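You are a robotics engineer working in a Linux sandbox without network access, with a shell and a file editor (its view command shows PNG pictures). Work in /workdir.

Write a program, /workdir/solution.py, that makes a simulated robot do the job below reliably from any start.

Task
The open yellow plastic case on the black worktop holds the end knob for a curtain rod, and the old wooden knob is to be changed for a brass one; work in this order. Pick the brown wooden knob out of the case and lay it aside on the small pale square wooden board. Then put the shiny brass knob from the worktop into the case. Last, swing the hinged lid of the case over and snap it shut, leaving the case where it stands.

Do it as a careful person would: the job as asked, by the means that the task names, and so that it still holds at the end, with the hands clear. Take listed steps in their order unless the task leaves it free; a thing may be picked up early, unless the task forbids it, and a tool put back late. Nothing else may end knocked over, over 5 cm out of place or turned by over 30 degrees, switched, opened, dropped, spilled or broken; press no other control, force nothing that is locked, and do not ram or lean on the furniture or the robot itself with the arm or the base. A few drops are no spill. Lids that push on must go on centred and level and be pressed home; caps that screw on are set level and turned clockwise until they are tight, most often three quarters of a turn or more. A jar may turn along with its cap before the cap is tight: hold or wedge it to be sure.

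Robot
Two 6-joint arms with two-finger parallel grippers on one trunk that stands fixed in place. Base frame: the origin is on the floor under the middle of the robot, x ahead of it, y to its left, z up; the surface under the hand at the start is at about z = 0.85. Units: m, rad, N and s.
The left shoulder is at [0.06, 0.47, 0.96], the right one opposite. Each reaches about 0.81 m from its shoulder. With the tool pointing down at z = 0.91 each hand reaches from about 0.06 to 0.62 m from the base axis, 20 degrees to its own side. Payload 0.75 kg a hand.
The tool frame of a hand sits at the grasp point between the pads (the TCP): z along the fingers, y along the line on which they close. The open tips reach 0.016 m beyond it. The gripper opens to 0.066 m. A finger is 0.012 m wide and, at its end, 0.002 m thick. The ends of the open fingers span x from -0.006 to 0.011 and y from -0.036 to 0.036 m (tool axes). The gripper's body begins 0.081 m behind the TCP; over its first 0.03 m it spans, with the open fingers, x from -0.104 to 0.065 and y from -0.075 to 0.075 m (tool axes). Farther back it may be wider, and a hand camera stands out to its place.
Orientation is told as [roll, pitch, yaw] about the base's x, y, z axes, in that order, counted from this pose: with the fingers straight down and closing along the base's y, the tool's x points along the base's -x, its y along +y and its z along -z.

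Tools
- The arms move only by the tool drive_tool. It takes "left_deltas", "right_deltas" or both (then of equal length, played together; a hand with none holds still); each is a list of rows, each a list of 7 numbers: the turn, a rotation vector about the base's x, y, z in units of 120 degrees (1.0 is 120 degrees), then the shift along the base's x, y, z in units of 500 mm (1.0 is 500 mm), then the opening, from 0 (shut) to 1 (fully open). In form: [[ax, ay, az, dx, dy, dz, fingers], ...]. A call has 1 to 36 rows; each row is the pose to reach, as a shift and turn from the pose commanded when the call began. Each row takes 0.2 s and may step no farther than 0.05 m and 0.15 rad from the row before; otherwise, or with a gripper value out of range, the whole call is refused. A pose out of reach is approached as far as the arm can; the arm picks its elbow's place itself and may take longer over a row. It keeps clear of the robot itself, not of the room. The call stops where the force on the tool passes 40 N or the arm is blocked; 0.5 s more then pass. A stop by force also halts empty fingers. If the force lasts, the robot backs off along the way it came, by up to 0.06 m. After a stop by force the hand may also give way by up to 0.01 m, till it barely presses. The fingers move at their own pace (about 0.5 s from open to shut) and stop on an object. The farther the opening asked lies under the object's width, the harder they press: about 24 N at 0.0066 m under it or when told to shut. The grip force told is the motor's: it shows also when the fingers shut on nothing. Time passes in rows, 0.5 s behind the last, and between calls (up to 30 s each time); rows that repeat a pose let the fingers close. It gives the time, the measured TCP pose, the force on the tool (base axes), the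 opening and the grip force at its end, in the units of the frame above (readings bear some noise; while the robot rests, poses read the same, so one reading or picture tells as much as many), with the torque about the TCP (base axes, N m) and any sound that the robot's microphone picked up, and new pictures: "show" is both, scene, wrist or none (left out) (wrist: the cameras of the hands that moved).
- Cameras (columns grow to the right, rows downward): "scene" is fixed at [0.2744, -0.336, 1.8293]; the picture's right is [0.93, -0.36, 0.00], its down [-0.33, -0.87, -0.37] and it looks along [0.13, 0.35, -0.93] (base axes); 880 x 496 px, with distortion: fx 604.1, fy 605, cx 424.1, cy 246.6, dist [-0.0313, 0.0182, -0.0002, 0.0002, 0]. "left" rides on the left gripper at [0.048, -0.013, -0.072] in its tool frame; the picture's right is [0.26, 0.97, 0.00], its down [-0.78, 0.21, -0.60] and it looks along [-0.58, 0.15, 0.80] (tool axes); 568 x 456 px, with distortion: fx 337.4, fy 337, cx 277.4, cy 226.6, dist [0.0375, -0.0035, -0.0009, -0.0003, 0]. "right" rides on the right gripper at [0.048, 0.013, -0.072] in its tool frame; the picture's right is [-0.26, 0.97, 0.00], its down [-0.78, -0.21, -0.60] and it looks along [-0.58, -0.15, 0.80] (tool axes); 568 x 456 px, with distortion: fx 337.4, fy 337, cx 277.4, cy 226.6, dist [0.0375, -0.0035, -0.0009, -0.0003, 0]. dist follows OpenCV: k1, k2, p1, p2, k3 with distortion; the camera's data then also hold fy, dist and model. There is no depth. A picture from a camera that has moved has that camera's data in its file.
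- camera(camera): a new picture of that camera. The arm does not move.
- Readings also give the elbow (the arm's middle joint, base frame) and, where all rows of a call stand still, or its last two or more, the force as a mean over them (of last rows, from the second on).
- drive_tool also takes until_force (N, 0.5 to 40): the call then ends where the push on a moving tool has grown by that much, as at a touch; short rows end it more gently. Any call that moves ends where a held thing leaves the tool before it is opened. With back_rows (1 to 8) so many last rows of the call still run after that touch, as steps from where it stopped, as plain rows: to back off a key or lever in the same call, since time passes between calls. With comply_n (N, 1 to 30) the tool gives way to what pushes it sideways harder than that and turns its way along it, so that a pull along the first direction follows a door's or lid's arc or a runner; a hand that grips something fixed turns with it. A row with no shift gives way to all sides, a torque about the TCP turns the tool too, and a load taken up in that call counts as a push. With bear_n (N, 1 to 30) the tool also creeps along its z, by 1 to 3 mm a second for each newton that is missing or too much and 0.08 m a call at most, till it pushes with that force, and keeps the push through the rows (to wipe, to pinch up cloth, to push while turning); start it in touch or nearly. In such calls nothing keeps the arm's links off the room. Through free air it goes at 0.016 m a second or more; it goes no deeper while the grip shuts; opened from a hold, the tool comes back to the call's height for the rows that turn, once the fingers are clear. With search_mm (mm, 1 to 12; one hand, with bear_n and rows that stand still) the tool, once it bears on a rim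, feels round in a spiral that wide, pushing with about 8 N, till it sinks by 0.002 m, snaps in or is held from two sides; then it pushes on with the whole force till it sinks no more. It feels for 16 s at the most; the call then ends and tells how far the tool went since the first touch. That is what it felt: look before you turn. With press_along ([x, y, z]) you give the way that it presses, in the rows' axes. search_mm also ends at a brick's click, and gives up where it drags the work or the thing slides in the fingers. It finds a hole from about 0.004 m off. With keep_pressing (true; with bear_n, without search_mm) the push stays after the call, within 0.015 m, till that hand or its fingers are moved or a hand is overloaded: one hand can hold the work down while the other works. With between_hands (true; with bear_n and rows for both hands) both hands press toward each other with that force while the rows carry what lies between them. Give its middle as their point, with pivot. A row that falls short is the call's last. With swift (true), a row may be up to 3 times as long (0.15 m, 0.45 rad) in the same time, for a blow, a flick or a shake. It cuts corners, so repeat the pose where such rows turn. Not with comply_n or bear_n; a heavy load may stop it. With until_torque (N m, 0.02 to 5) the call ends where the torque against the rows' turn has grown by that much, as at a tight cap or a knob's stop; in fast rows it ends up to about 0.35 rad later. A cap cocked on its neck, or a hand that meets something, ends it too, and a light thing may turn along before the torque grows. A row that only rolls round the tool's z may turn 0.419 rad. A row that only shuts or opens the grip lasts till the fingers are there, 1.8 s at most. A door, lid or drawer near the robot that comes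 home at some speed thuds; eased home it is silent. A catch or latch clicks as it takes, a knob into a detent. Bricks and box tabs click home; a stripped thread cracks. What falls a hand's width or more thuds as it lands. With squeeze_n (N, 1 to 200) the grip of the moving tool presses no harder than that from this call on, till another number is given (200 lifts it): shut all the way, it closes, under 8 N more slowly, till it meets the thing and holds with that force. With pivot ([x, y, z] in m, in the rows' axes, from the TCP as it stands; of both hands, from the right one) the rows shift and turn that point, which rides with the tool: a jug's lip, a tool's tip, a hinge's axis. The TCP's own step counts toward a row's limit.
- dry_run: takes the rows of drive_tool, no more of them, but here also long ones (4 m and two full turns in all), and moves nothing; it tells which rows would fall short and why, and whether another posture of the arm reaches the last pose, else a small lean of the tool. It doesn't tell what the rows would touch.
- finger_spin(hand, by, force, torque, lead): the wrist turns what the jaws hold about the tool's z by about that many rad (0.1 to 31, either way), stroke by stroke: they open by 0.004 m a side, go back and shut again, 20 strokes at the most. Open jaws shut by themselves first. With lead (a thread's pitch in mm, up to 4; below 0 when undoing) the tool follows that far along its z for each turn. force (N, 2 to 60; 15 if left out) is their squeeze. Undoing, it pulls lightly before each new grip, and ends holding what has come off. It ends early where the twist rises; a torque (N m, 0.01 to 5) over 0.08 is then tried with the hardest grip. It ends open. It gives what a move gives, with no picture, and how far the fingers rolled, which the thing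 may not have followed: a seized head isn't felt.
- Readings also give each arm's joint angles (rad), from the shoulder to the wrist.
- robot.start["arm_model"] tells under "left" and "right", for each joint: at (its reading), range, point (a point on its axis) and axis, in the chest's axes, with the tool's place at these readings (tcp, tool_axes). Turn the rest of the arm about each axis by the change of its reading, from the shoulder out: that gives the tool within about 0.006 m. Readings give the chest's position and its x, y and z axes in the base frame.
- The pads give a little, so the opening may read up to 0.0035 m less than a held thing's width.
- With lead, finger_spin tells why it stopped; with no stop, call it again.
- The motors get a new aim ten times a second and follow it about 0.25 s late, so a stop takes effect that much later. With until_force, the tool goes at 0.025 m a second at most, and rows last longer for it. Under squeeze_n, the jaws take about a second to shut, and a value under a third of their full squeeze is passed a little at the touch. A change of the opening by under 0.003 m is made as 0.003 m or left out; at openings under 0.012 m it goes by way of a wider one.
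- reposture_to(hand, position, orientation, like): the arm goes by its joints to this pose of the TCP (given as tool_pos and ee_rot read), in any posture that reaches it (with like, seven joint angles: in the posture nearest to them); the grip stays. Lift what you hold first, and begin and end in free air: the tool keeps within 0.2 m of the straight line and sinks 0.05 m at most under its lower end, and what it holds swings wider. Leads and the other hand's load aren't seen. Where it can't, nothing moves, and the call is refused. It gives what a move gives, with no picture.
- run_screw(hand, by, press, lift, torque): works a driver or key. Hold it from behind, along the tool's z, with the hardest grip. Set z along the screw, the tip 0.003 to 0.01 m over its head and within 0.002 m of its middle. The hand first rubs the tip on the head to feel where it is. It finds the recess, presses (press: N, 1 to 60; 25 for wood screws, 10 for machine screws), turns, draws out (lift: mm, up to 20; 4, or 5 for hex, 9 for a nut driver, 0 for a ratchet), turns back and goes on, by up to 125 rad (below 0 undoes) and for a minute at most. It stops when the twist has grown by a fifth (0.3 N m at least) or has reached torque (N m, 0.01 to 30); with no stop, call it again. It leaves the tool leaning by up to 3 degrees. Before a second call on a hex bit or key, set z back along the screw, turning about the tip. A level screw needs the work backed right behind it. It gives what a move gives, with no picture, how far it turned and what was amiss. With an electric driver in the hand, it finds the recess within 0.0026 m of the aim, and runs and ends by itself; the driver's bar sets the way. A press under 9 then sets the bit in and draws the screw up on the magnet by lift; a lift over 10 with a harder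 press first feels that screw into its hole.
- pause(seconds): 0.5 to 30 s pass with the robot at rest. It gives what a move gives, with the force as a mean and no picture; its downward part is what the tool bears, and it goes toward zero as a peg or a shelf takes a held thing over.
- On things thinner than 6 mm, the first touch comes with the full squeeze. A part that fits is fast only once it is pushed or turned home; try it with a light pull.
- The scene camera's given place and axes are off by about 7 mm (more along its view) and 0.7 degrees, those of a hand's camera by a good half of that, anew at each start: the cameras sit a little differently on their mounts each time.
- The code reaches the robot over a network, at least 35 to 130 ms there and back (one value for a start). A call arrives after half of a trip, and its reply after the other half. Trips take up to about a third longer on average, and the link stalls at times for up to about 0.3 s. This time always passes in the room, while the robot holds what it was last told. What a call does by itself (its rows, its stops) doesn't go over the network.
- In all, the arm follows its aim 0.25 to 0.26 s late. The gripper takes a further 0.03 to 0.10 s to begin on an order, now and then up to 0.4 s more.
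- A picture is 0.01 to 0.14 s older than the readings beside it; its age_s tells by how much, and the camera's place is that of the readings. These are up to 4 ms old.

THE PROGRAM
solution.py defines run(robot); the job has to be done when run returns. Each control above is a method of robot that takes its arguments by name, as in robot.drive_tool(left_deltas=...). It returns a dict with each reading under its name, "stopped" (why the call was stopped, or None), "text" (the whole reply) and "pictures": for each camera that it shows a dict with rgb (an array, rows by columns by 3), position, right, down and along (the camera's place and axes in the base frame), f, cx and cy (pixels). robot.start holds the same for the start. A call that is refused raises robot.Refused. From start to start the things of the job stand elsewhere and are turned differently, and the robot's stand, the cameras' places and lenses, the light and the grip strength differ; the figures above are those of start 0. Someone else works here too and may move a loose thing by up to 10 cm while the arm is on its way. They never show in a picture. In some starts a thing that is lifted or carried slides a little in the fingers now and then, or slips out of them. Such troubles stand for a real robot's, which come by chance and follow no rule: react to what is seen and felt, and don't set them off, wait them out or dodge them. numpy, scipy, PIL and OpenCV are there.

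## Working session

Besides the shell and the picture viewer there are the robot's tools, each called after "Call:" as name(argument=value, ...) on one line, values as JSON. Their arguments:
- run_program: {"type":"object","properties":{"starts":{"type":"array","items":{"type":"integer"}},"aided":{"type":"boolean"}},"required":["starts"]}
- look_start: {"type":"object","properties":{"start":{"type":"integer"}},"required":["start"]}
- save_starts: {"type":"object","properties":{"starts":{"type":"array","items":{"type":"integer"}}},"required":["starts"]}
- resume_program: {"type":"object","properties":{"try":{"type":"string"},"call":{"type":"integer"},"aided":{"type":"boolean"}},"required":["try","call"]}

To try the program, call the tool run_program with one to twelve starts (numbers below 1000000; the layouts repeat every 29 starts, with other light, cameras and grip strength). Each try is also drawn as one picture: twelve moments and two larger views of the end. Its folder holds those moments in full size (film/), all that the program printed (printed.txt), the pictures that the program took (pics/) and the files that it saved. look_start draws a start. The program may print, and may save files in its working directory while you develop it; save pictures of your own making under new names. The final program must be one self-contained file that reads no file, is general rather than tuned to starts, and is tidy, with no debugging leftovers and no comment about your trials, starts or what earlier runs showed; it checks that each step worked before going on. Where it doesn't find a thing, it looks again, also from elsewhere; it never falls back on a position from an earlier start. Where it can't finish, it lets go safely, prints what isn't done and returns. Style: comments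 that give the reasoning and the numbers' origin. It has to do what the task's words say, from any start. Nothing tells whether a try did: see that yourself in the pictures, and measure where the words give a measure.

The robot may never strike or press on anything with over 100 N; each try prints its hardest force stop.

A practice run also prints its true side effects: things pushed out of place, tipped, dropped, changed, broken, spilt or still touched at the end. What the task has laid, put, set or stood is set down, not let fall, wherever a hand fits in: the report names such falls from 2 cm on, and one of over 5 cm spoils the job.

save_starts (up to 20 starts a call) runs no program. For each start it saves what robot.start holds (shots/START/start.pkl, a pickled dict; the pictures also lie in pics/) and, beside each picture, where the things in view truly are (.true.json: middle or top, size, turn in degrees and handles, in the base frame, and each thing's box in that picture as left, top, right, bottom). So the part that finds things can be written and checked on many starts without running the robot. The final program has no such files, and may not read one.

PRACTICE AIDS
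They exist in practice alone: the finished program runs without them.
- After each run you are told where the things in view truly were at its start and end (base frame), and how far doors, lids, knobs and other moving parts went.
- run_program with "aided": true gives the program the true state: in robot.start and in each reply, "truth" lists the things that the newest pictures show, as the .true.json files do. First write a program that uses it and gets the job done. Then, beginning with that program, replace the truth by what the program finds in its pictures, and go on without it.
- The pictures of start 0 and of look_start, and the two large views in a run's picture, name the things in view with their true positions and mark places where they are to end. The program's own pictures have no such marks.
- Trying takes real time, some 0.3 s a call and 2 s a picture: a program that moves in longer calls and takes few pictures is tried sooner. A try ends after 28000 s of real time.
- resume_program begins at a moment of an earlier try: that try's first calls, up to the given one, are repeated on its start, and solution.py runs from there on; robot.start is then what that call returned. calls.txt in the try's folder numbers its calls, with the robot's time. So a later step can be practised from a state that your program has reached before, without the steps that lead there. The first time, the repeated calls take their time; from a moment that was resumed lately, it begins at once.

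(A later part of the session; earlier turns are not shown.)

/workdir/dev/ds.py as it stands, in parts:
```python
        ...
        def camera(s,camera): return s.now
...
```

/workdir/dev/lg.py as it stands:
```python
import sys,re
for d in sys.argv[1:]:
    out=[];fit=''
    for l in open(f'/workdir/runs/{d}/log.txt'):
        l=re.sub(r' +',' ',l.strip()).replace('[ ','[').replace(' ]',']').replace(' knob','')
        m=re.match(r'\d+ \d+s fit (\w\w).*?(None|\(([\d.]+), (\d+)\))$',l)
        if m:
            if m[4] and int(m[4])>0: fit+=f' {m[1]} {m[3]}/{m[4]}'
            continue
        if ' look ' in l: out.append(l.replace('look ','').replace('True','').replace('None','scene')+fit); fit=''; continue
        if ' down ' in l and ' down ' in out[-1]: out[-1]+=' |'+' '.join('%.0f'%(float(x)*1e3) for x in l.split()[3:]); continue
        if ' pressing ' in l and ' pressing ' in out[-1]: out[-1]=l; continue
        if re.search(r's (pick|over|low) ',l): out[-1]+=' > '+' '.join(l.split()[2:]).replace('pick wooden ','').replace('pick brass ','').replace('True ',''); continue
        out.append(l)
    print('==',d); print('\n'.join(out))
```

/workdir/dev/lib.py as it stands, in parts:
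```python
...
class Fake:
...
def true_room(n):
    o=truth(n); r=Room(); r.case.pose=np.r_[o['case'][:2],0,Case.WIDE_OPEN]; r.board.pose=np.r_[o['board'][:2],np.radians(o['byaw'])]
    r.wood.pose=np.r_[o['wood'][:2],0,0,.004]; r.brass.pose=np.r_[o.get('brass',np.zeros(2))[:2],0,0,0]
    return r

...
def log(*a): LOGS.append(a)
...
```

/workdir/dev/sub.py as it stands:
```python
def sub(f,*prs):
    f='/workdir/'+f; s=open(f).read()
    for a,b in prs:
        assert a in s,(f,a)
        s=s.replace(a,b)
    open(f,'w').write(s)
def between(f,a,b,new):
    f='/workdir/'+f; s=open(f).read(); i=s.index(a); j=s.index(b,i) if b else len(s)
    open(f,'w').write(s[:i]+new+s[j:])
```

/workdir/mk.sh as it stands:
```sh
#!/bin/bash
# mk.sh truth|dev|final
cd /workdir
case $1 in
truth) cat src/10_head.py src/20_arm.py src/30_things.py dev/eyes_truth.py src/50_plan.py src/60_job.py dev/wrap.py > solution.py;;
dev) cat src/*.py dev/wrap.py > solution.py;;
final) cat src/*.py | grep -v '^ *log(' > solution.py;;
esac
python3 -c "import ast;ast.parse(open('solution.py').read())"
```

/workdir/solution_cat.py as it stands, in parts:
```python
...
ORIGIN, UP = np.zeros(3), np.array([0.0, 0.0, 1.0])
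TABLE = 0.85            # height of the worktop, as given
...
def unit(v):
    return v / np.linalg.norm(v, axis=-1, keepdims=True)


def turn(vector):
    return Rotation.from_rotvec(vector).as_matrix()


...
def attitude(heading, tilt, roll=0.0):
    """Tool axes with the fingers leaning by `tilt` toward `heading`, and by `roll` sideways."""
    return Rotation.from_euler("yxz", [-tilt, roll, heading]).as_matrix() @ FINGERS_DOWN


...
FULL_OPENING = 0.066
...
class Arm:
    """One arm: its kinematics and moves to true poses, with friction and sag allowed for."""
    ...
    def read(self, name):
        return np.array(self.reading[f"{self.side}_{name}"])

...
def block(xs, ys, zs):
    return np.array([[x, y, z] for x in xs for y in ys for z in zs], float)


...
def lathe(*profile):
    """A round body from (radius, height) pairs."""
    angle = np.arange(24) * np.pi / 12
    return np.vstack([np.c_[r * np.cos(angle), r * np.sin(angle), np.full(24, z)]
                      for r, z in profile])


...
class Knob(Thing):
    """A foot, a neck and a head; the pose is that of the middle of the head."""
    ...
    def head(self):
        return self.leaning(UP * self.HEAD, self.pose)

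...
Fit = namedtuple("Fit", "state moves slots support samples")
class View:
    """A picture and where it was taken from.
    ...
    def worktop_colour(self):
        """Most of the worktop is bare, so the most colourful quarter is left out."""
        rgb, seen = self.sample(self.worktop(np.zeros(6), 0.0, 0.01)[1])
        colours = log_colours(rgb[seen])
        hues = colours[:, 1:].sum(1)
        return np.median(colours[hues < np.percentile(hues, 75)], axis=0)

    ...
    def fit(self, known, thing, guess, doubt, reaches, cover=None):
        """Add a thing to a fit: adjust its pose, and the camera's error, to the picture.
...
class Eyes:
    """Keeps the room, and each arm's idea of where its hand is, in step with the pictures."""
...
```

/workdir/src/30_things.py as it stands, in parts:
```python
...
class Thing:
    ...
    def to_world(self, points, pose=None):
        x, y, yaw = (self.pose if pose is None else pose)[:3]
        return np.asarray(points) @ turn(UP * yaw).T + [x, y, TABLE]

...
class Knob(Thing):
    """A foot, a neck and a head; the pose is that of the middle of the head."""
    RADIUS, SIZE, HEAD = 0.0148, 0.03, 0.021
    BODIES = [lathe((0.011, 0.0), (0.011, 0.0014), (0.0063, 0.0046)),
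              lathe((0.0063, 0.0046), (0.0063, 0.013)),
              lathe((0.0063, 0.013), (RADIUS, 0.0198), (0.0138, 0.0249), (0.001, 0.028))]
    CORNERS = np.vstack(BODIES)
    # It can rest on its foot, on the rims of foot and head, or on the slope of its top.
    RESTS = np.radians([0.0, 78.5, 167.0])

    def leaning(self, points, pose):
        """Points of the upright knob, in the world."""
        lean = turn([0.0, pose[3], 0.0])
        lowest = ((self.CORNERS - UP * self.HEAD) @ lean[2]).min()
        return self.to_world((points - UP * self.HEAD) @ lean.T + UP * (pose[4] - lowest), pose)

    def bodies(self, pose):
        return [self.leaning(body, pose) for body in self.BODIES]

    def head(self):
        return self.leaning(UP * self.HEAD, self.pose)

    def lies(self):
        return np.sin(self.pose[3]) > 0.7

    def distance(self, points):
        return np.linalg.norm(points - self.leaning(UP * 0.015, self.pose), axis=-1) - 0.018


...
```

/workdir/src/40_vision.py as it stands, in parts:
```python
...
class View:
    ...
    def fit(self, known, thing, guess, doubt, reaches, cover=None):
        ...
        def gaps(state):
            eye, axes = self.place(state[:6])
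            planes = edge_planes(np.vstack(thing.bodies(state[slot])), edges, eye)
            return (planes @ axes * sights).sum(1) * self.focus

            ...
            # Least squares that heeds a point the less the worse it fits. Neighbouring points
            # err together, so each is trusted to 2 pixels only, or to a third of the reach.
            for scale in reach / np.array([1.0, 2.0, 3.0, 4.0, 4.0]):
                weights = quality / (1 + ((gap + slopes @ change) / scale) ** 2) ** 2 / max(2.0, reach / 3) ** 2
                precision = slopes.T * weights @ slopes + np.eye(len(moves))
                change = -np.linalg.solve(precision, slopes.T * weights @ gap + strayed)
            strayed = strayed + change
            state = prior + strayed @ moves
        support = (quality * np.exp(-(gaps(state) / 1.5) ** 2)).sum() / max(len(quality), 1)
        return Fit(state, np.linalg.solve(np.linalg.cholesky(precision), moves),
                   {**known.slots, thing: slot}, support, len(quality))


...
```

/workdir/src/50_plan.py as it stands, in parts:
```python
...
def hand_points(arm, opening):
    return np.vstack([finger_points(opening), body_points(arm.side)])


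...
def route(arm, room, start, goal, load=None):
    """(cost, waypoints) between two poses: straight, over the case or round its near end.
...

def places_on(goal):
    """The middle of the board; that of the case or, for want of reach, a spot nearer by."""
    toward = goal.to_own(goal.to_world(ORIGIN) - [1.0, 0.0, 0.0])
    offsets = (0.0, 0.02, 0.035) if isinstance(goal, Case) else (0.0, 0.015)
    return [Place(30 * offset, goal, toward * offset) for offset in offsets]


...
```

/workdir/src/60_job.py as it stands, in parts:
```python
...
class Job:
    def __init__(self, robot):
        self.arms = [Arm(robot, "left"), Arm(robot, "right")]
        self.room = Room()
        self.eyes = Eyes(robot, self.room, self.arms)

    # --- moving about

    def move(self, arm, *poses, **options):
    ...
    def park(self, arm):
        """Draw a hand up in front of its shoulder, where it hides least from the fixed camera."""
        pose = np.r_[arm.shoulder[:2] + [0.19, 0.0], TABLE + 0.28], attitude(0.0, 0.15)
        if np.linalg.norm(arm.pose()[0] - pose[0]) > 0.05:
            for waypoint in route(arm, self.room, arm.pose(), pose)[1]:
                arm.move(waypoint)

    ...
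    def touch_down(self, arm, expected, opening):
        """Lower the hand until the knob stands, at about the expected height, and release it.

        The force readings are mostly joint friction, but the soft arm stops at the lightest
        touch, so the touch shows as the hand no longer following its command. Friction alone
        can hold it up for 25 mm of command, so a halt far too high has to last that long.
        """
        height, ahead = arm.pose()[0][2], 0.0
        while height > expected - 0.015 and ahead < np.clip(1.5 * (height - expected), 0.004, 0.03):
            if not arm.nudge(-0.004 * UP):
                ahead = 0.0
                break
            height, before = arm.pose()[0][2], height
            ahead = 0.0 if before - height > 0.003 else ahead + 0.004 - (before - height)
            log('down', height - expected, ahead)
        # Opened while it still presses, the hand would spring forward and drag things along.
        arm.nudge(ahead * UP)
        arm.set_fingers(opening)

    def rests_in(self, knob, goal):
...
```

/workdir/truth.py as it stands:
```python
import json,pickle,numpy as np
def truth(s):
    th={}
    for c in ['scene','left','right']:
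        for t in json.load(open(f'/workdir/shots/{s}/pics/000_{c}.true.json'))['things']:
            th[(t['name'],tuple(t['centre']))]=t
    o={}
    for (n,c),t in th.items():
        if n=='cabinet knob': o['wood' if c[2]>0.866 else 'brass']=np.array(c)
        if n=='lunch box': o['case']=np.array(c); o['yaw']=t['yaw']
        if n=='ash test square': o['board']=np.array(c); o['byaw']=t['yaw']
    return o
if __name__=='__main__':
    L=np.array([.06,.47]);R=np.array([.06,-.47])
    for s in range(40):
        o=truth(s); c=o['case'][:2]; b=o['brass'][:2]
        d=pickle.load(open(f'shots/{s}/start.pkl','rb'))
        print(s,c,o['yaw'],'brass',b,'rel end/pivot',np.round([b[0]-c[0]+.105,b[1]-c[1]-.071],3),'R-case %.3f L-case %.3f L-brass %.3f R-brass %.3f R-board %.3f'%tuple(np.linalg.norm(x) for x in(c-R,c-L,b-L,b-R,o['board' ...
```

```bash
cd /workdir; ls runs; cat dev/td.py; python3 dev/td.py 014; python3 dev/lg.py 014_start104 | cut -c1-200 | head -80
```

```text
003_start0
004_start1
004_start33
004_start4
005_start0
008_start1
008_start17
009_start28
009_start33
009_start43
009_start46
009_start8
009_start9
011_start28
012_start2
013_start29
013_start41
013_start49
013_start57
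013_start75
014_start104
014_start86
import pickle,sys,re,numpy as np,glob
for d in sorted(sum([glob.glob('/workdir/runs/'+a+'*') for a in sys.argv[1:]],[])):
    L=pickle.load(open(d+'/log.pkl','rb')); prev=None; s=''
    for l in open(d+'/log.txt'):
        w=l.split()
        if w[2]=='down':
            i=int(w[0]); side='left' if 'left_deltas' in L[i][1] else 'right'
            if prev!=i-1:
                if s: print(s)
                W=[L[j][2].get(side+'_width') for j in range(i-4,i)]; s='%s %d %s w %s:'%(d[-12:],i,side[0],' '.join('%.1f'%(x*1e3) for x in W if x))
            s+=' | %.0f a%.0f w%.1f f%.0f'%(float(w[3])*1e3,float(w[4])*1e3,L[i][2][side+'_width']*1e3,L[i][2][side+'_force'][2]); prev=i
    print(s)
014_start104 29 r w 27.8 27.8: | 2 a0 w27.0 f9 | -3 a0 w27.0 f8 | -5 a1 w26.4 f11 | -8 a3 w25.5 f15 | -9 a6 w25.2 f26
014_start104 62 l w 28.4 28.4: | 0 a0 w28.4 f6 | 0 a4 w28.4 f9
014_start104 86 r w 28.1 28.1: | 4 a2 w28.1 f6 | 0 a0 w28.1 f9 | 0 a4 w28.1 f11
/014_start86 22 r w 28.1 28.1: | 3 a1 w28.1 f8 | 3 a5 w28.1 f14
/014_start86 54 l w 26.0 26.0: | 2 a0 w26.0 f5 | -0 a2 w26.0 f7 | -1 a6 w26.0 f11
/014_start86 100 l w 27.9 27.9: | 2 a0 w27.9 f5 | 0 a2 w27.9 f9 | 0 a6 w27.9 f11
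== 014_start104
3 4s scene yellow case False pa 1.0/68
4 6s best left 0.0 [0.311 0.323 1.09] [0. 0. -1.]
5 6s left yellow case False
6 9s best left 0.0 [0.322 0.135 1.09] [0. 0. -1.]
7 9s left yellow case  ye 0.94/88
9 13s scene pale board  ye 0.54/109 pa 0.95/68
10 13s scene wooden False ye 0.56/108 pa 0.95/68 wo 0.69/31
11 17s best right 0.0975 [0.4 -0.13 1.061] [0.242 0.242 -0.94]
12 17s right wooden  ye 0.9/82 wo 0.91/59
12 17s plan wooden [0.486 -0.048 0. 0. 0.004] right 2.1318 [65. 20. 0. 71.] 0.066 0.066 pale board [-0. 0. 0.]
14 24s right wooden  ye 0.87/124 wo 0.93/72 > [-5.2 -5.3 104.9] [0.486 -0.048 0. 0. 0.004] [-14.5 6.2 -2.2] [-0.1 -2.4 1.8]
16 26s right follow wo 0.95/73 > [0.2 -0.7 52.9] [0.486 -0.048 0. 0. 0.004] [-14.6 7.4 -3.2] [-0.1 -2.4 1.8]
18 28s right follow wo 0.94/75 > [1.3 -0.6 22.3] [0.486 -0.048 0. 0. 0.004] [-15. 7.7 -3.] [-0.1 -2.3 1.8]
20 30s right follow wo 0.94/76 > [-1.9 -1.4 -1.9] [0.486 -0.048 0. 0. 0.004] [-14.9 7.7 -3.1] [-0.2 -2.2 1.8]
21 31s width 0.0278
25 39s right pale board  ye 0.93/40 pa 1.0/31 > over pale board 0.0228 [0.304 -0.322 0.563] [-12.4 9. 0.1] [-1.5 -1.7 1.1]
27 41s right pale board  ye 0.94/20 pa 0.98/39 > low [-12.8 9.2 -0.3] [-1.4 -1.8 1.3]
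29 44s down 0.0017 0.0 |-3 0 |-5 1 |-8 3 |-9 6
37 52s right wooden  ye 0.89/95 pa 0.98/51 wo 0.86/69
39 56s scene brass False ye 0.52/109 pa 0.97/68 br 0.74/14
41 61s best left 0.1158 [0.378 0.194 1.061] [0.136 -0.314 -0.94]
42 61s left brass  ye 0.9/80 br 0.82/56
42 61s plan brass [0.41 0.076 0. 0. 0.] left 11.2839 [-88. 60. 0. -90.] 0.066 0.066 yellow case [-0.18 0.08 0.]
45 81s left brass  ye 0.72/97 pa 0.76/53 br 0.75/79 > [-6. 10.8 114.8] [0.41 0.071 0. 0. 0.] [-19.3 4.4 -5.4] [1. -1. 0.1]
47 84s left follow br 0.66/78 > [-2.5 -2. 56.9] [0.41 0.071 0. 0. 0.] [-17.9 6.8 -4.4] [1. -0.9 0.1]
50 86s left brass  br 0.6/79 ye 0.55/111 pa 0.68/31 br 0.65/78 > [2. 1.2 12.9] [0.41 0.078 0. 0. 0.] [-17.3 6.1 -4.3] [1.1 -0.6 -0.9]
52 88s left follow br 0.76/74 > [0.1 -0.2 -0.9] [0.41 0.078 0. 0. 0.] [-17. 4.1 -4.9] [1. -0.4 -0.9]
53 90s width 0.0284
58 97s left yellow case  ye 0.71/26 pa 0.48/6 > over yellow case 0.0026 [0.489 -0.038 -0.004 1.819] [-17.3 2.8 -3.9] [1.2 -0.6 -1.1]
60 98s left yellow case  ye 0.54/31 > low [-17.7 1.7 -4.] [1.8 -1.2 -1.]
62 102s down 0.0004 0.0 |0 4
67 108s left brass  ye 0.8/47 pa 0.84/55 br 0.75/77
67 108s plan brass [0.307 0.033 0. 0. 0.] right 1.7271 [64. 20. 0. 65.] 0.066 0.066 yellow case [-0. -0. 0.]
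71 125s right brass  ye 0.92/42 br 0.88/71 > [-13. -8.7 105.6] [0.308 0.046 0. 0. 0.] [-9.3 13.8 2.7] [1.1 -0.7 2.4]
73 127s right follow br 0.86/72 > [0.1 -3.9 54.] [0.308 0.045 0. 0. 0.] [-11.4 15.7 1.2] [1. -0.7 2.4]
75 128s right follow br 0.84/76 > [-1.3 -1.5 17.7] [0.308 0.045 0. 0. 0.] [-12.5 16.2 0.1] [0.9 -0.7 2.4]
77 130s right follow br 0.79/75 > [-1.1 0.2 0.4] [0.308 0.045 0. 0. 0.] [-13.1 16.1 -0.] [0.8 -0.7 2.4]
78 131s width 0.0284
82 138s right yellow case  ye 0.88/61 > over yellow case 0.0023 [0.489 -0.04 0.004 1.816] [-10.8 14.8 -1.9] [0. -2.2 0.9]
84 139s right yellow case  ye 0.5/25 > low [-11. 14.9 -1.6] [0.1 -2.2 1.]
86 142s down 0.0036 0.0025 |0 0 |0 4
92 150s right brass  ye 0.86/132 br 0.9/70
94 154s scene yellow case  ye 0.65/109 pa 0.98/68
94 154s lid [0.487 -0.036 0.007] 104.1611
95 159s best left 0.3973 [0.433 0.148 1.041] [0.202 -0.552 -0.809]
96 159s left yellow case  ye 0.92/57 pa 0.49/29
101 170s scene yellow case  ye 0.72/72 pa 0.99/68
101 170s lid [0.489 -0.033 0.053] 3.713
102 175s best right 0.195 [0.49 -0.077 0.997] [0.252 0.231 -0.94]
103 175s right yellow case  ye 0.91/36
106 179s pressing 0.015 [3.5 0.8 3.1] [8. 6.3 15.7] None
107 181s !! None click
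107 181s pressing 0.025 [4.8 1.1 -0.2] [9. 5.5 21.7] click
110 187s scene yellow case  ye 0.67/74 pa 0.99/68
110 187s lid [0.489 -0.032 0.055] 3.1456
111 187s scene wooden  ye 0.67/74 pa 0.99/68 wo 0.93/37
115 194s cpu 42.0514
```

```bash
cd /workdir; cat dev/lib.py; python3 - <<'E'
import pickle,glob,numpy as np,json
np.set_printoptions(precision=2,suppress=True)
rows=[]
for d in glob.glob('shots/*'):
    n=int(d.split('/')[1]); s=pickle.load(open(d+'/start.pkl','rb'))
    p=s['pictures']['scene']
    rows.append((n%29,n,np.array(p['position']),np.array(p['along']),p['f'],s['right_tool_pos'],s['left_tool_pos']))
for r in sorted(rows,key=lambda r:r[:2]):
    if r[2][2]<1.7: print(*r)
print(len(rows), sum(r[2][2]<1.7 for r in rows))
P=np.array([r[2] for r in rows if r[2][2]>=1.7]); print(P.min(0),P.max(0))
E
```

```text
import sys,glob,pickle,time; sys.path+=['/workdir','/workdir/dev']
import numpy as np
np.set_printoptions(precision=3,suppress=True,linewidth=200)
exec(compile(''.join(open(f).read() for f in sorted(glob.glob('/workdir/src/*.py'))),'/workdir/solution_cat.py','exec'))
open('/workdir/solution_cat.py','w').write(''.join(open(f).read() for f in sorted(glob.glob('/workdir/src/*.py'))))
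from truth import truth
class Fake:
    def __init__(s,n): s.start=pickle.load(open(f'/workdir/shots/{n}/start.pkl','rb'))
def true_room(n):
    o=truth(n); r=Room(); r.case.pose=np.r_[o['case'][:2],0,Case.WIDE_OPEN]; r.board.pose=np.r_[o['board'][:2],np.radians(o['byaw'])]
    r.wood.pose=np.r_[o['wood'][:2],0,0,.004]; r.brass.pose=np.r_[o.get('brass',np.zeros(2))[:2],0,0,0]
    return r

LOGS=[]
def log(*a): LOGS.append(a)
def fits():
    o=' '.join('%s %s'%(a[1][:2],'%.2f/%d'%a[2] if a[2] else '-') for a in LOGS if a[0]=='    fit'); LOGS.clear(); return o
def draw(view,fit,gamma=.75):
    im=(255*(view.picture['rgb'][...,::-1]/255.)**gamma).astype(np.uint8).copy()
    cs,_=cv2.findContours(view.clear,cv2.RETR_LIST,cv2.CHAIN_APPROX_NONE); cv2.drawContours(im,cs,-1,(160,80,0),1)
    if fit is not None:
        eye,ax=view.place(fit.state[:6])
        for t,sl in fit.slots.items():
            P,_=outline(t.bodies(fit.state[sl]),eye,4/view.focus)
            for q in view.project(P,fit.state[:6]): 
                if abs(q).max()<2000: cv2.circle(im,tuple(q.round().astype(int)),1 if isinstance(view,HandView) else 0,(0,0,255) if not isinstance(t,Knob) else (255,255,0),-1)
    return im
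def montage(ims,out='/tmp/z.jpg',n=None,W=1704):
    ims=list(ims); n=n or (3 if len(ims)<=9 else 4 if len(ims)<=16 else 5 if len(ims)<=25 else 6)
    while len(ims)%n: ims.append(ims[0]*0)
    M=np.vstack([np.hstack(ims[i:i+n]) for i in range(0,len(ims),n)]); s=min(1,W/M.shape[1])
    cv2.imwrite(out,cv2.resize(M,None,fx=s,fy=s,interpolation=cv2.INTER_AREA))

_adopt=Eyes.adopt
def _ad(self,arm,view,fit): self.last=view,fit; _adopt(self,arm,view,fit)
Eyes.adopt=_ad
17 46 [ 0.38 -0.84  1.43] [-0.1   0.84 -0.53] 474.7 [0.2604, -0.128, 1.1372] [0.3003, 0.47, 1.1578]
17 75 [ 0.19 -0.89  1.34] [ 0.13  0.91 -0.4 ] 523.7 [0.3026, -0.1845, 1.1379] [0.285, 0.0577, 1.1364]
17 104 [ 0.13 -0.84  1.35] [ 0.31  0.86 -0.41] 522.6 [0.3096, -0.1735, 1.1376] [0.3003, 0.4698, 1.1577]
28 115 [ 0.35 -0.7   1.51] [-0.01  0.81 -0.59] 498.6 [0.2693, -0.1081, 1.1371] [0.266, 0.1171, 1.1374]
28 173 [ 0.3  -0.79  1.33] [ 0.07  0.92 -0.39] 540.3 [0.2633, -0.1216, 1.1373] [0.267, 0.1146, 1.1371]
28 202 [ 0.76 -0.57  1.55] [-0.46  0.61 -0.64] 540.5 [0.2681, -0.1115, 1.1371] [0.2587, 0.1322, 1.1374]
80 6
[ 0.01 -0.49  1.77] [0.76 0.59 2.2 ]
```

```bash
cd /workdir; ls runs/014_start104 runs/014_start104/pics | head -40; cat dev/ov.py; python3 dev/ov.py 014_start104 9 39 94 110
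```

```text
runs/014_start104:
calls.txt
film
film.png
log.pkl
log.txt
pics
printed.txt
solution.py
views.pkl

runs/014_start104/pics:
000_left.json
000_left.png
000_right.json
000_right.png
000_scene.json
000_scene.png
003_scene.json
003_scene.png
005_left.json
005_left.png
008_left.json
008_left.png
010_scene.json
010_scene.png
011_scene.json
011_scene.png
013_right.json
013_right.png
016_right.json
016_right.png
018_right.json
018_right.png
020_right.json
020_right.png
023_right.json
023_right.png
029_right.json
029_right.png
# overlays of a run's fits: ov.py RUN ids...
from lib import *
d='/workdir/runs/'+sys.argv[1]; L=pickle.load(open(d+'/log.pkl','rb')); V=pickle.load(open(d+'/views.pkl','rb')); r=Room(); N={t.name:t for t in(r.case,r.board,r.wood,r.brass)}; ims=[]
for i in map(int,sys.argv[2:]):
    w=V[i]; v=View(L[i][2]['pictures'][w['cam']],ORIGIN)
    if w['cam']!='scene': v.__class__=HandView
    v.eye,v.axes,v.pivot=w['eye'],w['axes'],w['pivot']; v.clear=np.unpackbits(w['clear'])[:v.clear.size].reshape(v.clear.shape)
    im=draw(v,Fit(w['state'],0,{N[n]:s for n,s in w['slots'].items()},0,0))
    if w['cam']=='scene': im=np.ascontiguousarray(im[20:476,180:748])
    cv2.putText(im,str(i),(5,440),0,1,(0,255,0),2); ims.append(im)
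montage(ims,W=1500)
```

View /tmp/z.jpg

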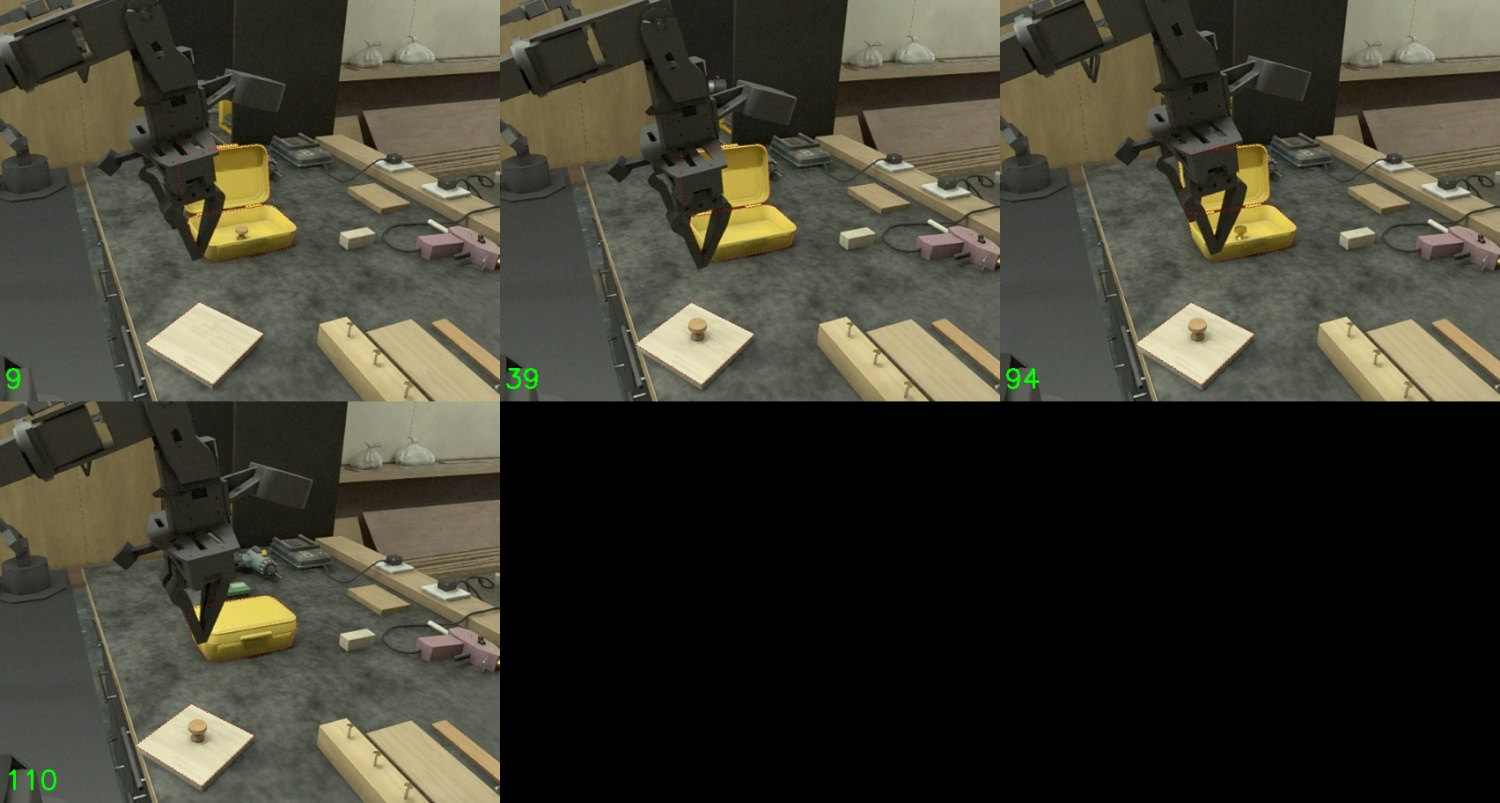

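```bash
cd /workdir/dev; python3 - <<'E'
from sub import *
sub('src/50_plan.py',('''def places_on(goal):''','''def parking(arm, eye):
    """A pose high up by the shoulder, where the hand hides least from the fixed camera's eye."""
    sights = unit(block(np.linspace(0.25, 0.65, 9), np.linspace(-0.35, 0.35, 15), [TABLE, TABLE + 0.15]) - eye)
    options = []
    for inward in np.radians([0, 30, 60]):
        heading = -np.sign(arm.shoulder[1]) * inward
        tcp = np.r_[arm.shoulder[:2], TABLE] + turn(UP * heading) @ [0.19, 0.0, 0.28]
        axes = attitude(heading, 0.15)
        hand = tcp + hand_points(arm, FULL_OPENING) @ axes.T - eye
        hidden = np.linalg.norm(np.cross(sights[:, None], hand), axis=-1).min(1) < 0.025
        # Other things being equal, it keeps far from the other arm.
        options.append((hidden.mean() + 0.02 * inward, (tcp, axes)))
    return min(options, key=cost_of)[1]


def places_on(goal):'''))
sub('src/60_job.py',('''        self.eyes = Eyes(robot, self.room, self.arms)
''','''        self.eyes = Eyes(robot, self.room, self.arms)
        eye = np.array(robot.start["pictures"]["scene"]["position"])
        self.parked = {arm: parking(arm, eye) for arm in self.arms}
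'''),
('''        """Draw a hand up in front of its shoulder, where it hides least from the fixed camera."""
        pose = np.r_[arm.shoulder[:2] + [0.19, 0.0], TABLE + 0.28], attitude(0.0, 0.15)
''','''        pose = self.parked[arm]
'''),
('''        can hold it up for 25 mm of command, so a halt far too high has to last that long.
        """
        height, ahead = arm.pose()[0][2], 0.0
        while height > expected - 0.015 and''','''        can hold it up for 25 mm of command, so a halt far too high has to last that long.
        """
        height, ahead, width = arm.pose()[0][2], 0.0, arm.read("width")
        while height > expected - 0.012 and'''),
('''            log('down', height - expected, ahead)
''','''            log('down', height - expected, ahead)
            # A slippery knob gives way instead, and the pads close in under its head.
            if height < expected + 0.008 and abs(arm.read("width") - width) > 0.0005:
                break
'''))
E
python3 - <<'E'
from lib import *
from collections import Counter
C=Counter()
for d in sorted(glob.glob('/workdir/shots/*'),key=lambda d:int(d.split('/')[-1])):
    n=int(d.split('/')[-1]); r=Fake(n); eye=np.array(r.start['pictures']['scene']['position'])
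    o=[]
    for s in('left','right'):
        a=Arm(r,s); p,ax=parking(a,eye); o.append(tuple(p[:2].round(2)))
        c=route(a,true_room(n),a.pose(),(p,ax))[0]
        if c==np.inf: print(n,s,'no route')
    C[tuple(o)]+=1
    if eye[2]<1.7: print(n,eye,o)
print(C)
E
```

```text
46 [ 0.377 -0.839  1.43 ] [(np.float64(0.25), np.float64(0.47)), (np.float64(0.15), np.float64(-0.31))]
75 [ 0.189 -0.888  1.342] [(np.float64(0.25), np.float64(0.47)), (np.float64(0.16), np.float64(-0.31))]
104 [ 0.13  -0.844  1.351] [(np.float64(0.25), np.float64(0.47)), (np.float64(0.16), np.float64(-0.31))]
115 [ 0.354 -0.704  1.51 ] [(np.float64(0.25), np.float64(0.47)), (np.float64(0.15), np.float64(-0.31))]
173 [ 0.299 -0.789  1.332] [(np.float64(0.25), np.float64(0.47)), (np.float64(0.16), np.float64(-0.31))]
202 [ 0.758 -0.566  1.545] [(np.float64(0.25), np.float64(0.47)), (np.float64(0.25), np.float64(-0.47))]
Counter({((np.float64(0.25), np.float64(0.47)), (np.float64(0.25), np.float64(-0.47))): 75, ((np.float64(0.25), np.float64(0.47)), (np.float64(0.16), np.float64(-0.31))): 3, ((np.float64(0.25), np.float64(0.47)), (np.float64(0.15), np.float64(-0.31))): 2})
```

```bash
cd /workdir; python3 dev/lg.py 014_start86 | cut -c1-180 | sed -n 20,50p; python3 dev/ov.py 014_start86 66 68 70 72 75 79 2>&1 | tail -3
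```

```text
37 72s left follow br 0.73/79 > [3.7 0.2 124.6] [0.456 0.153 0. 0. 0.] [-1.1 19.2 3.3] [-2.8 1.3 6.7]
39 74s left follow br 0.65/77 > [-6.7 -1.2 54.6] [0.456 0.153 0. 0. 0.] [-0.7 21.7 0.9] [-2.9 1.4 6.8]
42 77s left brass  br 0.6/79 ye 0.62/107 pa 1.0/2 br 0.61/79 > [-1.8 0.4 19.1] [0.458 0.153 0. 0. 0.] [1.2 20.6 1.] [-2.3 2.3 6.3]
44 80s left follow br 0.66/76 > [-0.3 0.1 -0.2] [0.458 0.153 0. 0. 0.] [1.3 21.3 0.7] [-2.3 2.3 6.3]
45 82s width 0.026
50 88s left yellow case  ye 0.79/19 pa 0.92/18 > over yellow case 0.0097 [0.542 0.053 6.268 1.812] [-1.2 13.7 3.6] [-2. 1. 7.2]
52 90s left yellow case  ye 0.74/19 pa 0.75/11 > low [-2.2 13.3 1.7] [-2.1 1. 7.]
54 93s down 0.0016 0.0 |-0 2 |-1 6
60 100s left brass  ye 0.8/67 pa 0.84/48 br 0.8/69
60 100s plan brass [0.368 0.145 0. 0. 0.] left 4.174 [3. 32. 0. -1.] 0.066 0.066 yellow case [-0. -0. 0.]
64 114s left brass  ye 0.82/73 br 0.83/76 > [-28.6 9.3 112.1] [0.375 0.145 0. 0. 0.] [-11.4 5.8 -5.8] [-3.9 3.2 3.2]
66 116s left follow br 0.83/73 > [-0.4 -0.3 113.7] [0.375 0.145 0. 0. 0.] [-12.9 5.3 -4.] [-3.9 3.3 3.2]
68 117s left follow br 0.8/76 > [1.4 -2.2 56.1] [0.375 0.145 0. 0. 0.] [-12.2 6.5 -3.7] [-3.9 3.4 3.3]
70 119s left follow br 0.67/79 > [-0.8 -0.7 19.2] [0.375 0.145 0. 0. 0.] [-11.9 7.3 -4.4] [-3.8 3.3 3.3]
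73 121s left brass  br 0.52/83 ye 0.8/52 br 0.7/84 > [1. -1.5 -2.7] [0.374 0.144 0. 0. 0.] [-9.9 8. -5.3] [-5.2 2.6 3.8]
76 123s left brass  br 0.56/84 ye 0.83/55 br 0.56/82 > [-3.8 0.6 2.5] [0.376 0.145 0. 0. 0.] [-11.4 7.7 -4.6] [-5.2 2.8 3.9]
79 126s left brass False br 0.53/83 ye 0.8/54 br 0.51/82 > False [0.1 -1.2 -0.] [0.376 0.145 0. 0. 0.] [-12. 7.9 -4.4] [-5.6 2.9 3.8]
81 129s left brass  ye 0.86/87 br 0.86/75
81 129s plan brass [0.373 0.144 0. 0. 0.] left 4.7451 [4. 32. 0. 7.] 0.066 0.054 yellow case [-0.035 -0. 0.]
83 137s left brass  ye 0.86/84 br 0.88/73 > [0.6 -1.3 110.6] [0.373 0.144 0. 0. 0.] [-13.4 6.7 -6.] [-4.9 3.3 3.]
85 139s left follow br 0.81/77 > [-1. -0.5 54.7] [0.373 0.144 0. 0. 0.] [-14.4 7.1 -4.7] [-4.9 3.3 3.]
87 141s left follow br 0.7/79 > [-1.7 -1.4 19.2] [0.373 0.144 0. 0. 0.] [-13.9 7.1 -5.2] [-4.8 3.3 3.]
90 142s left brass  br 0.57/82 ye 0.84/54 br 0.56/83 > [-0.5 0.2 1.1] [0.375 0.145 0. 0. 0.] [-12.8 7.8 -4.7] [-5.2 2.8 3.9]
91 145s width 0.0279
96 152s left yellow case  ye 0.68/51 > over yellow case 0.0045 [0.543 0.053 6.273 1.845] [-10.1 4.6 -4.4] [-5.3 2.5 2.3]
98 154s left yellow case  ye 0.75/47 > low [-10. 5.3 -4.7] [-5.4 2.2 2.4]
100 157s down 0.0017 0.0 |0 2 |0 6
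106 164s left brass  ye 0.8/101 br 0.76/73
109 170s scene yellow case  ye 0.88/106 pa 0.99/79
109 170s lid [0.542 0.055 6.271] 104.5677
110 175s best left 0.4023 [0.498 0.241 1.041] [0.094 -0.58 -0.809]
    w=V[i]; v=View(L[i][2]['pictures'][w['cam']],ORIGIN)
      ~^^^
KeyError: 72
```

```bash
cd /workdir; python3 dev/ov.py 014_start86 68 70 73 76 79 90 2>&1 | tail -3
```

```text
(no output)
```

View /tmp/z.jpg

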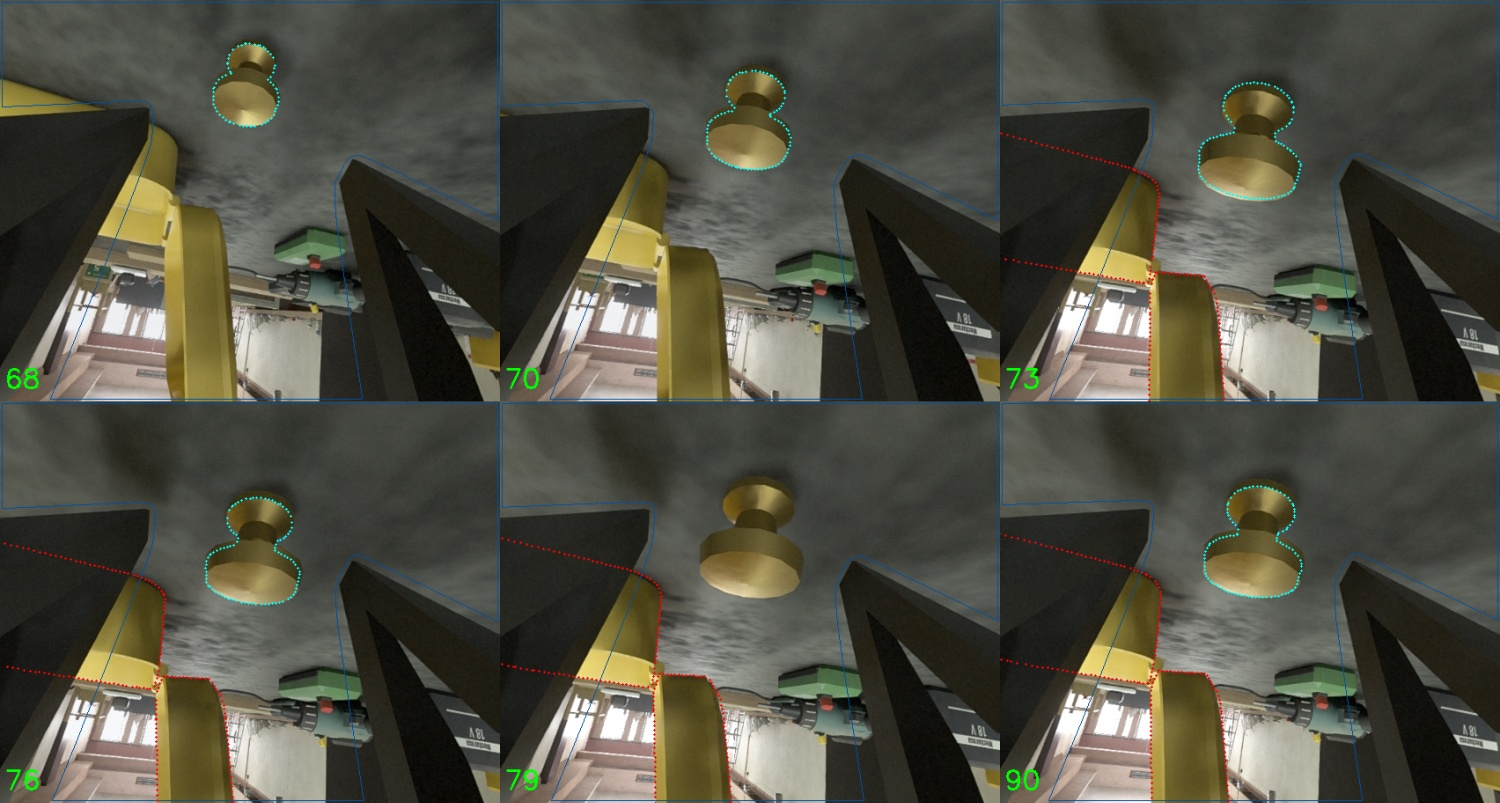

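```bash
cd /workdir/dev; cat > kp.py <<'E'
from lib import *
import re
from scipy.optimize import minimize
S=[]
for d in sorted(glob.glob('/workdir/runs/01[234]_*')):
    try: V=pickle.load(open(d+'/views.pkl','rb'))
    except Exception as e: print(d,e); continue
    L=pickle.load(open(d+'/log.pkl','rb')); G={n:View(p,ORIGIN).worktop_colour() for n,p in L[0][2]['pictures'].items()}
    for i,w in V.items():
        for n,sl in w['slots'].items():
            if 'knob' in n and w['cam']!='scene':
                pose=w['state'][sl]
                if np.linalg.norm(w['eye']-np.r_[pose[:2],.87])<.125 and pose[3]<.1:
                    v=View(L[i][2]['pictures'][w['cam']],G[w['cam']]); v.eye,v.axes,v.pivot=w['eye'],w['axes'],w['pivot']; v.clear=np.unpackbits(w['clear'])[:v.clear.size].reshape(v.clear.shape)
                    S.append((d[-12:],i,n,v,w['state'][:6],pose))
print(len(S))
def setp(p):
    p=p/1e3
    Knob.BODIES=[lathe((p[0],0),(p[0],p[1]),(p[2],p[3])),lathe((p[2],p[3]),(p[2],p[4])),lathe((p[2],p[4]),(p[5],p[6]),(p[7],p[8]),(.001,p[9]))]
def score(p,pr=False):
    setp(p); o=[]
    for d,i,n,v,e,pose in S:
        k=Knob(n); f=v.fit(Fit(e,np.diag(np.repeat([.004,.01],3)),{},0,0),k,pose,np.array([.001,.001,0,0,0]),(10,5,3))
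        o.append(f.support)
    o=np.array(o); b=np.array(['brass' in s[2] for s in S])
    if pr: print(p.round(1),'brass',np.percentile(o[b],[0,10,50,90]),'wood',np.percentile(o[~b],[0,10,50,90]))
    return o[b].mean()*.65+o[~b].mean()*.35
p=np.array([11,1.4,6.3,4.6,13,14.8,19.8,13.8,24.9,28.]); t=time.time(); best=score(p,1); print(time.time()-t)
for st in(.8,.5,.3):
  for rep in range(2):
    for j in range(10):
        for s in(st,-st):
            q=p.copy(); q[j]+=s; c=score(q)
            if c>best+.001: p,best=q,c; break
  score(p,1)
E
timeout 560 python3 kp.py
```

```text
/workdir/runs/012_start2 [Errno 2] No such file or directory: '/workdir/runs/012_start2/views.pkl'
/workdir/runs/013_start29 [Errno 2] No such file or directory: '/workdir/runs/013_start29/views.pkl'
/workdir/runs/013_start41 [Errno 2] No such file or directory: '/workdir/runs/013_start41/views.pkl'
/workdir/runs/013_start49 [Errno 2] No such file or directory: '/workdir/runs/013_start49/views.pkl'
/workdir/runs/013_start57 [Errno 2] No such file or directory: '/workdir/runs/013_start57/views.pkl'
/workdir/runs/013_start75 [Errno 2] No such file or directory: '/workdir/runs/013_start75/views.pkl'
15
[11.   1.4  6.3  4.6 13.  14.8 19.8 13.8 24.9 28. ] brass [0.542 0.562 0.67  0.79 ] wood [0.777 0.81  0.911 0.954]
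0.1873331069946289
[11.   1.4  6.3  5.4 13.  14.8 19.  13.8 24.9 28. ] brass [0.631 0.641 0.711 0.853] wood [0.753 0.796 0.92  0.95 ]
[11.   1.4  6.3  5.4 13.  14.8 19.  13.8 24.9 28. ] brass [0.631 0.641 0.711 0.853] wood [0.753 0.796 0.92  0.95 ]
[11.   1.4  6.   5.7 13.  14.8 19.  13.8 24.9 27.7] brass [0.632 0.646 0.723 0.852] wood [0.798 0.831 0.926 0.949]
```

```bash
cd /workdir/dev; python3 - <<'E'
from sub import *
sub('src/40_vision.py',('''        support = (quality * np.exp(-(gaps(state) / 1.5) ** 2)).sum() / max(len(quality), 1)
''','''        # Edges are found to 1.5 pixels, but from close by the shapes' own error of 0.6 mm is more.
        play = max(1.5, 0.0006 * self.focus / np.linalg.norm(thing.to_world(ORIGIN, state[slot]) - self.eye))
        support = (quality * np.exp(-(gaps(state) / play) ** 2)).sum() / max(len(quality), 1)
'''))
sub('src/30_things.py',('''    BODIES = [lathe((0.011, 0.0), (0.011, 0.0014), (0.0063, 0.0046)),
              lathe((0.0063, 0.0046), (0.0063, 0.013)),
              lathe((0.0063, 0.013), (RADIUS, 0.0198), (0.0138, 0.0249), (0.001, 0.028))]''','''    BODIES = [lathe((0.011, 0.0), (0.011, 0.0014), (0.0061, 0.0055)),
              lathe((0.0061, 0.0055), (0.0061, 0.013)),
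              lathe((0.0061, 0.013), (RADIUS, 0.0191), (0.0138, 0.0249), (0.001, 0.0278))]'''))
E
cd ..; ./mk.sh dev
```

```text
(no output)
```

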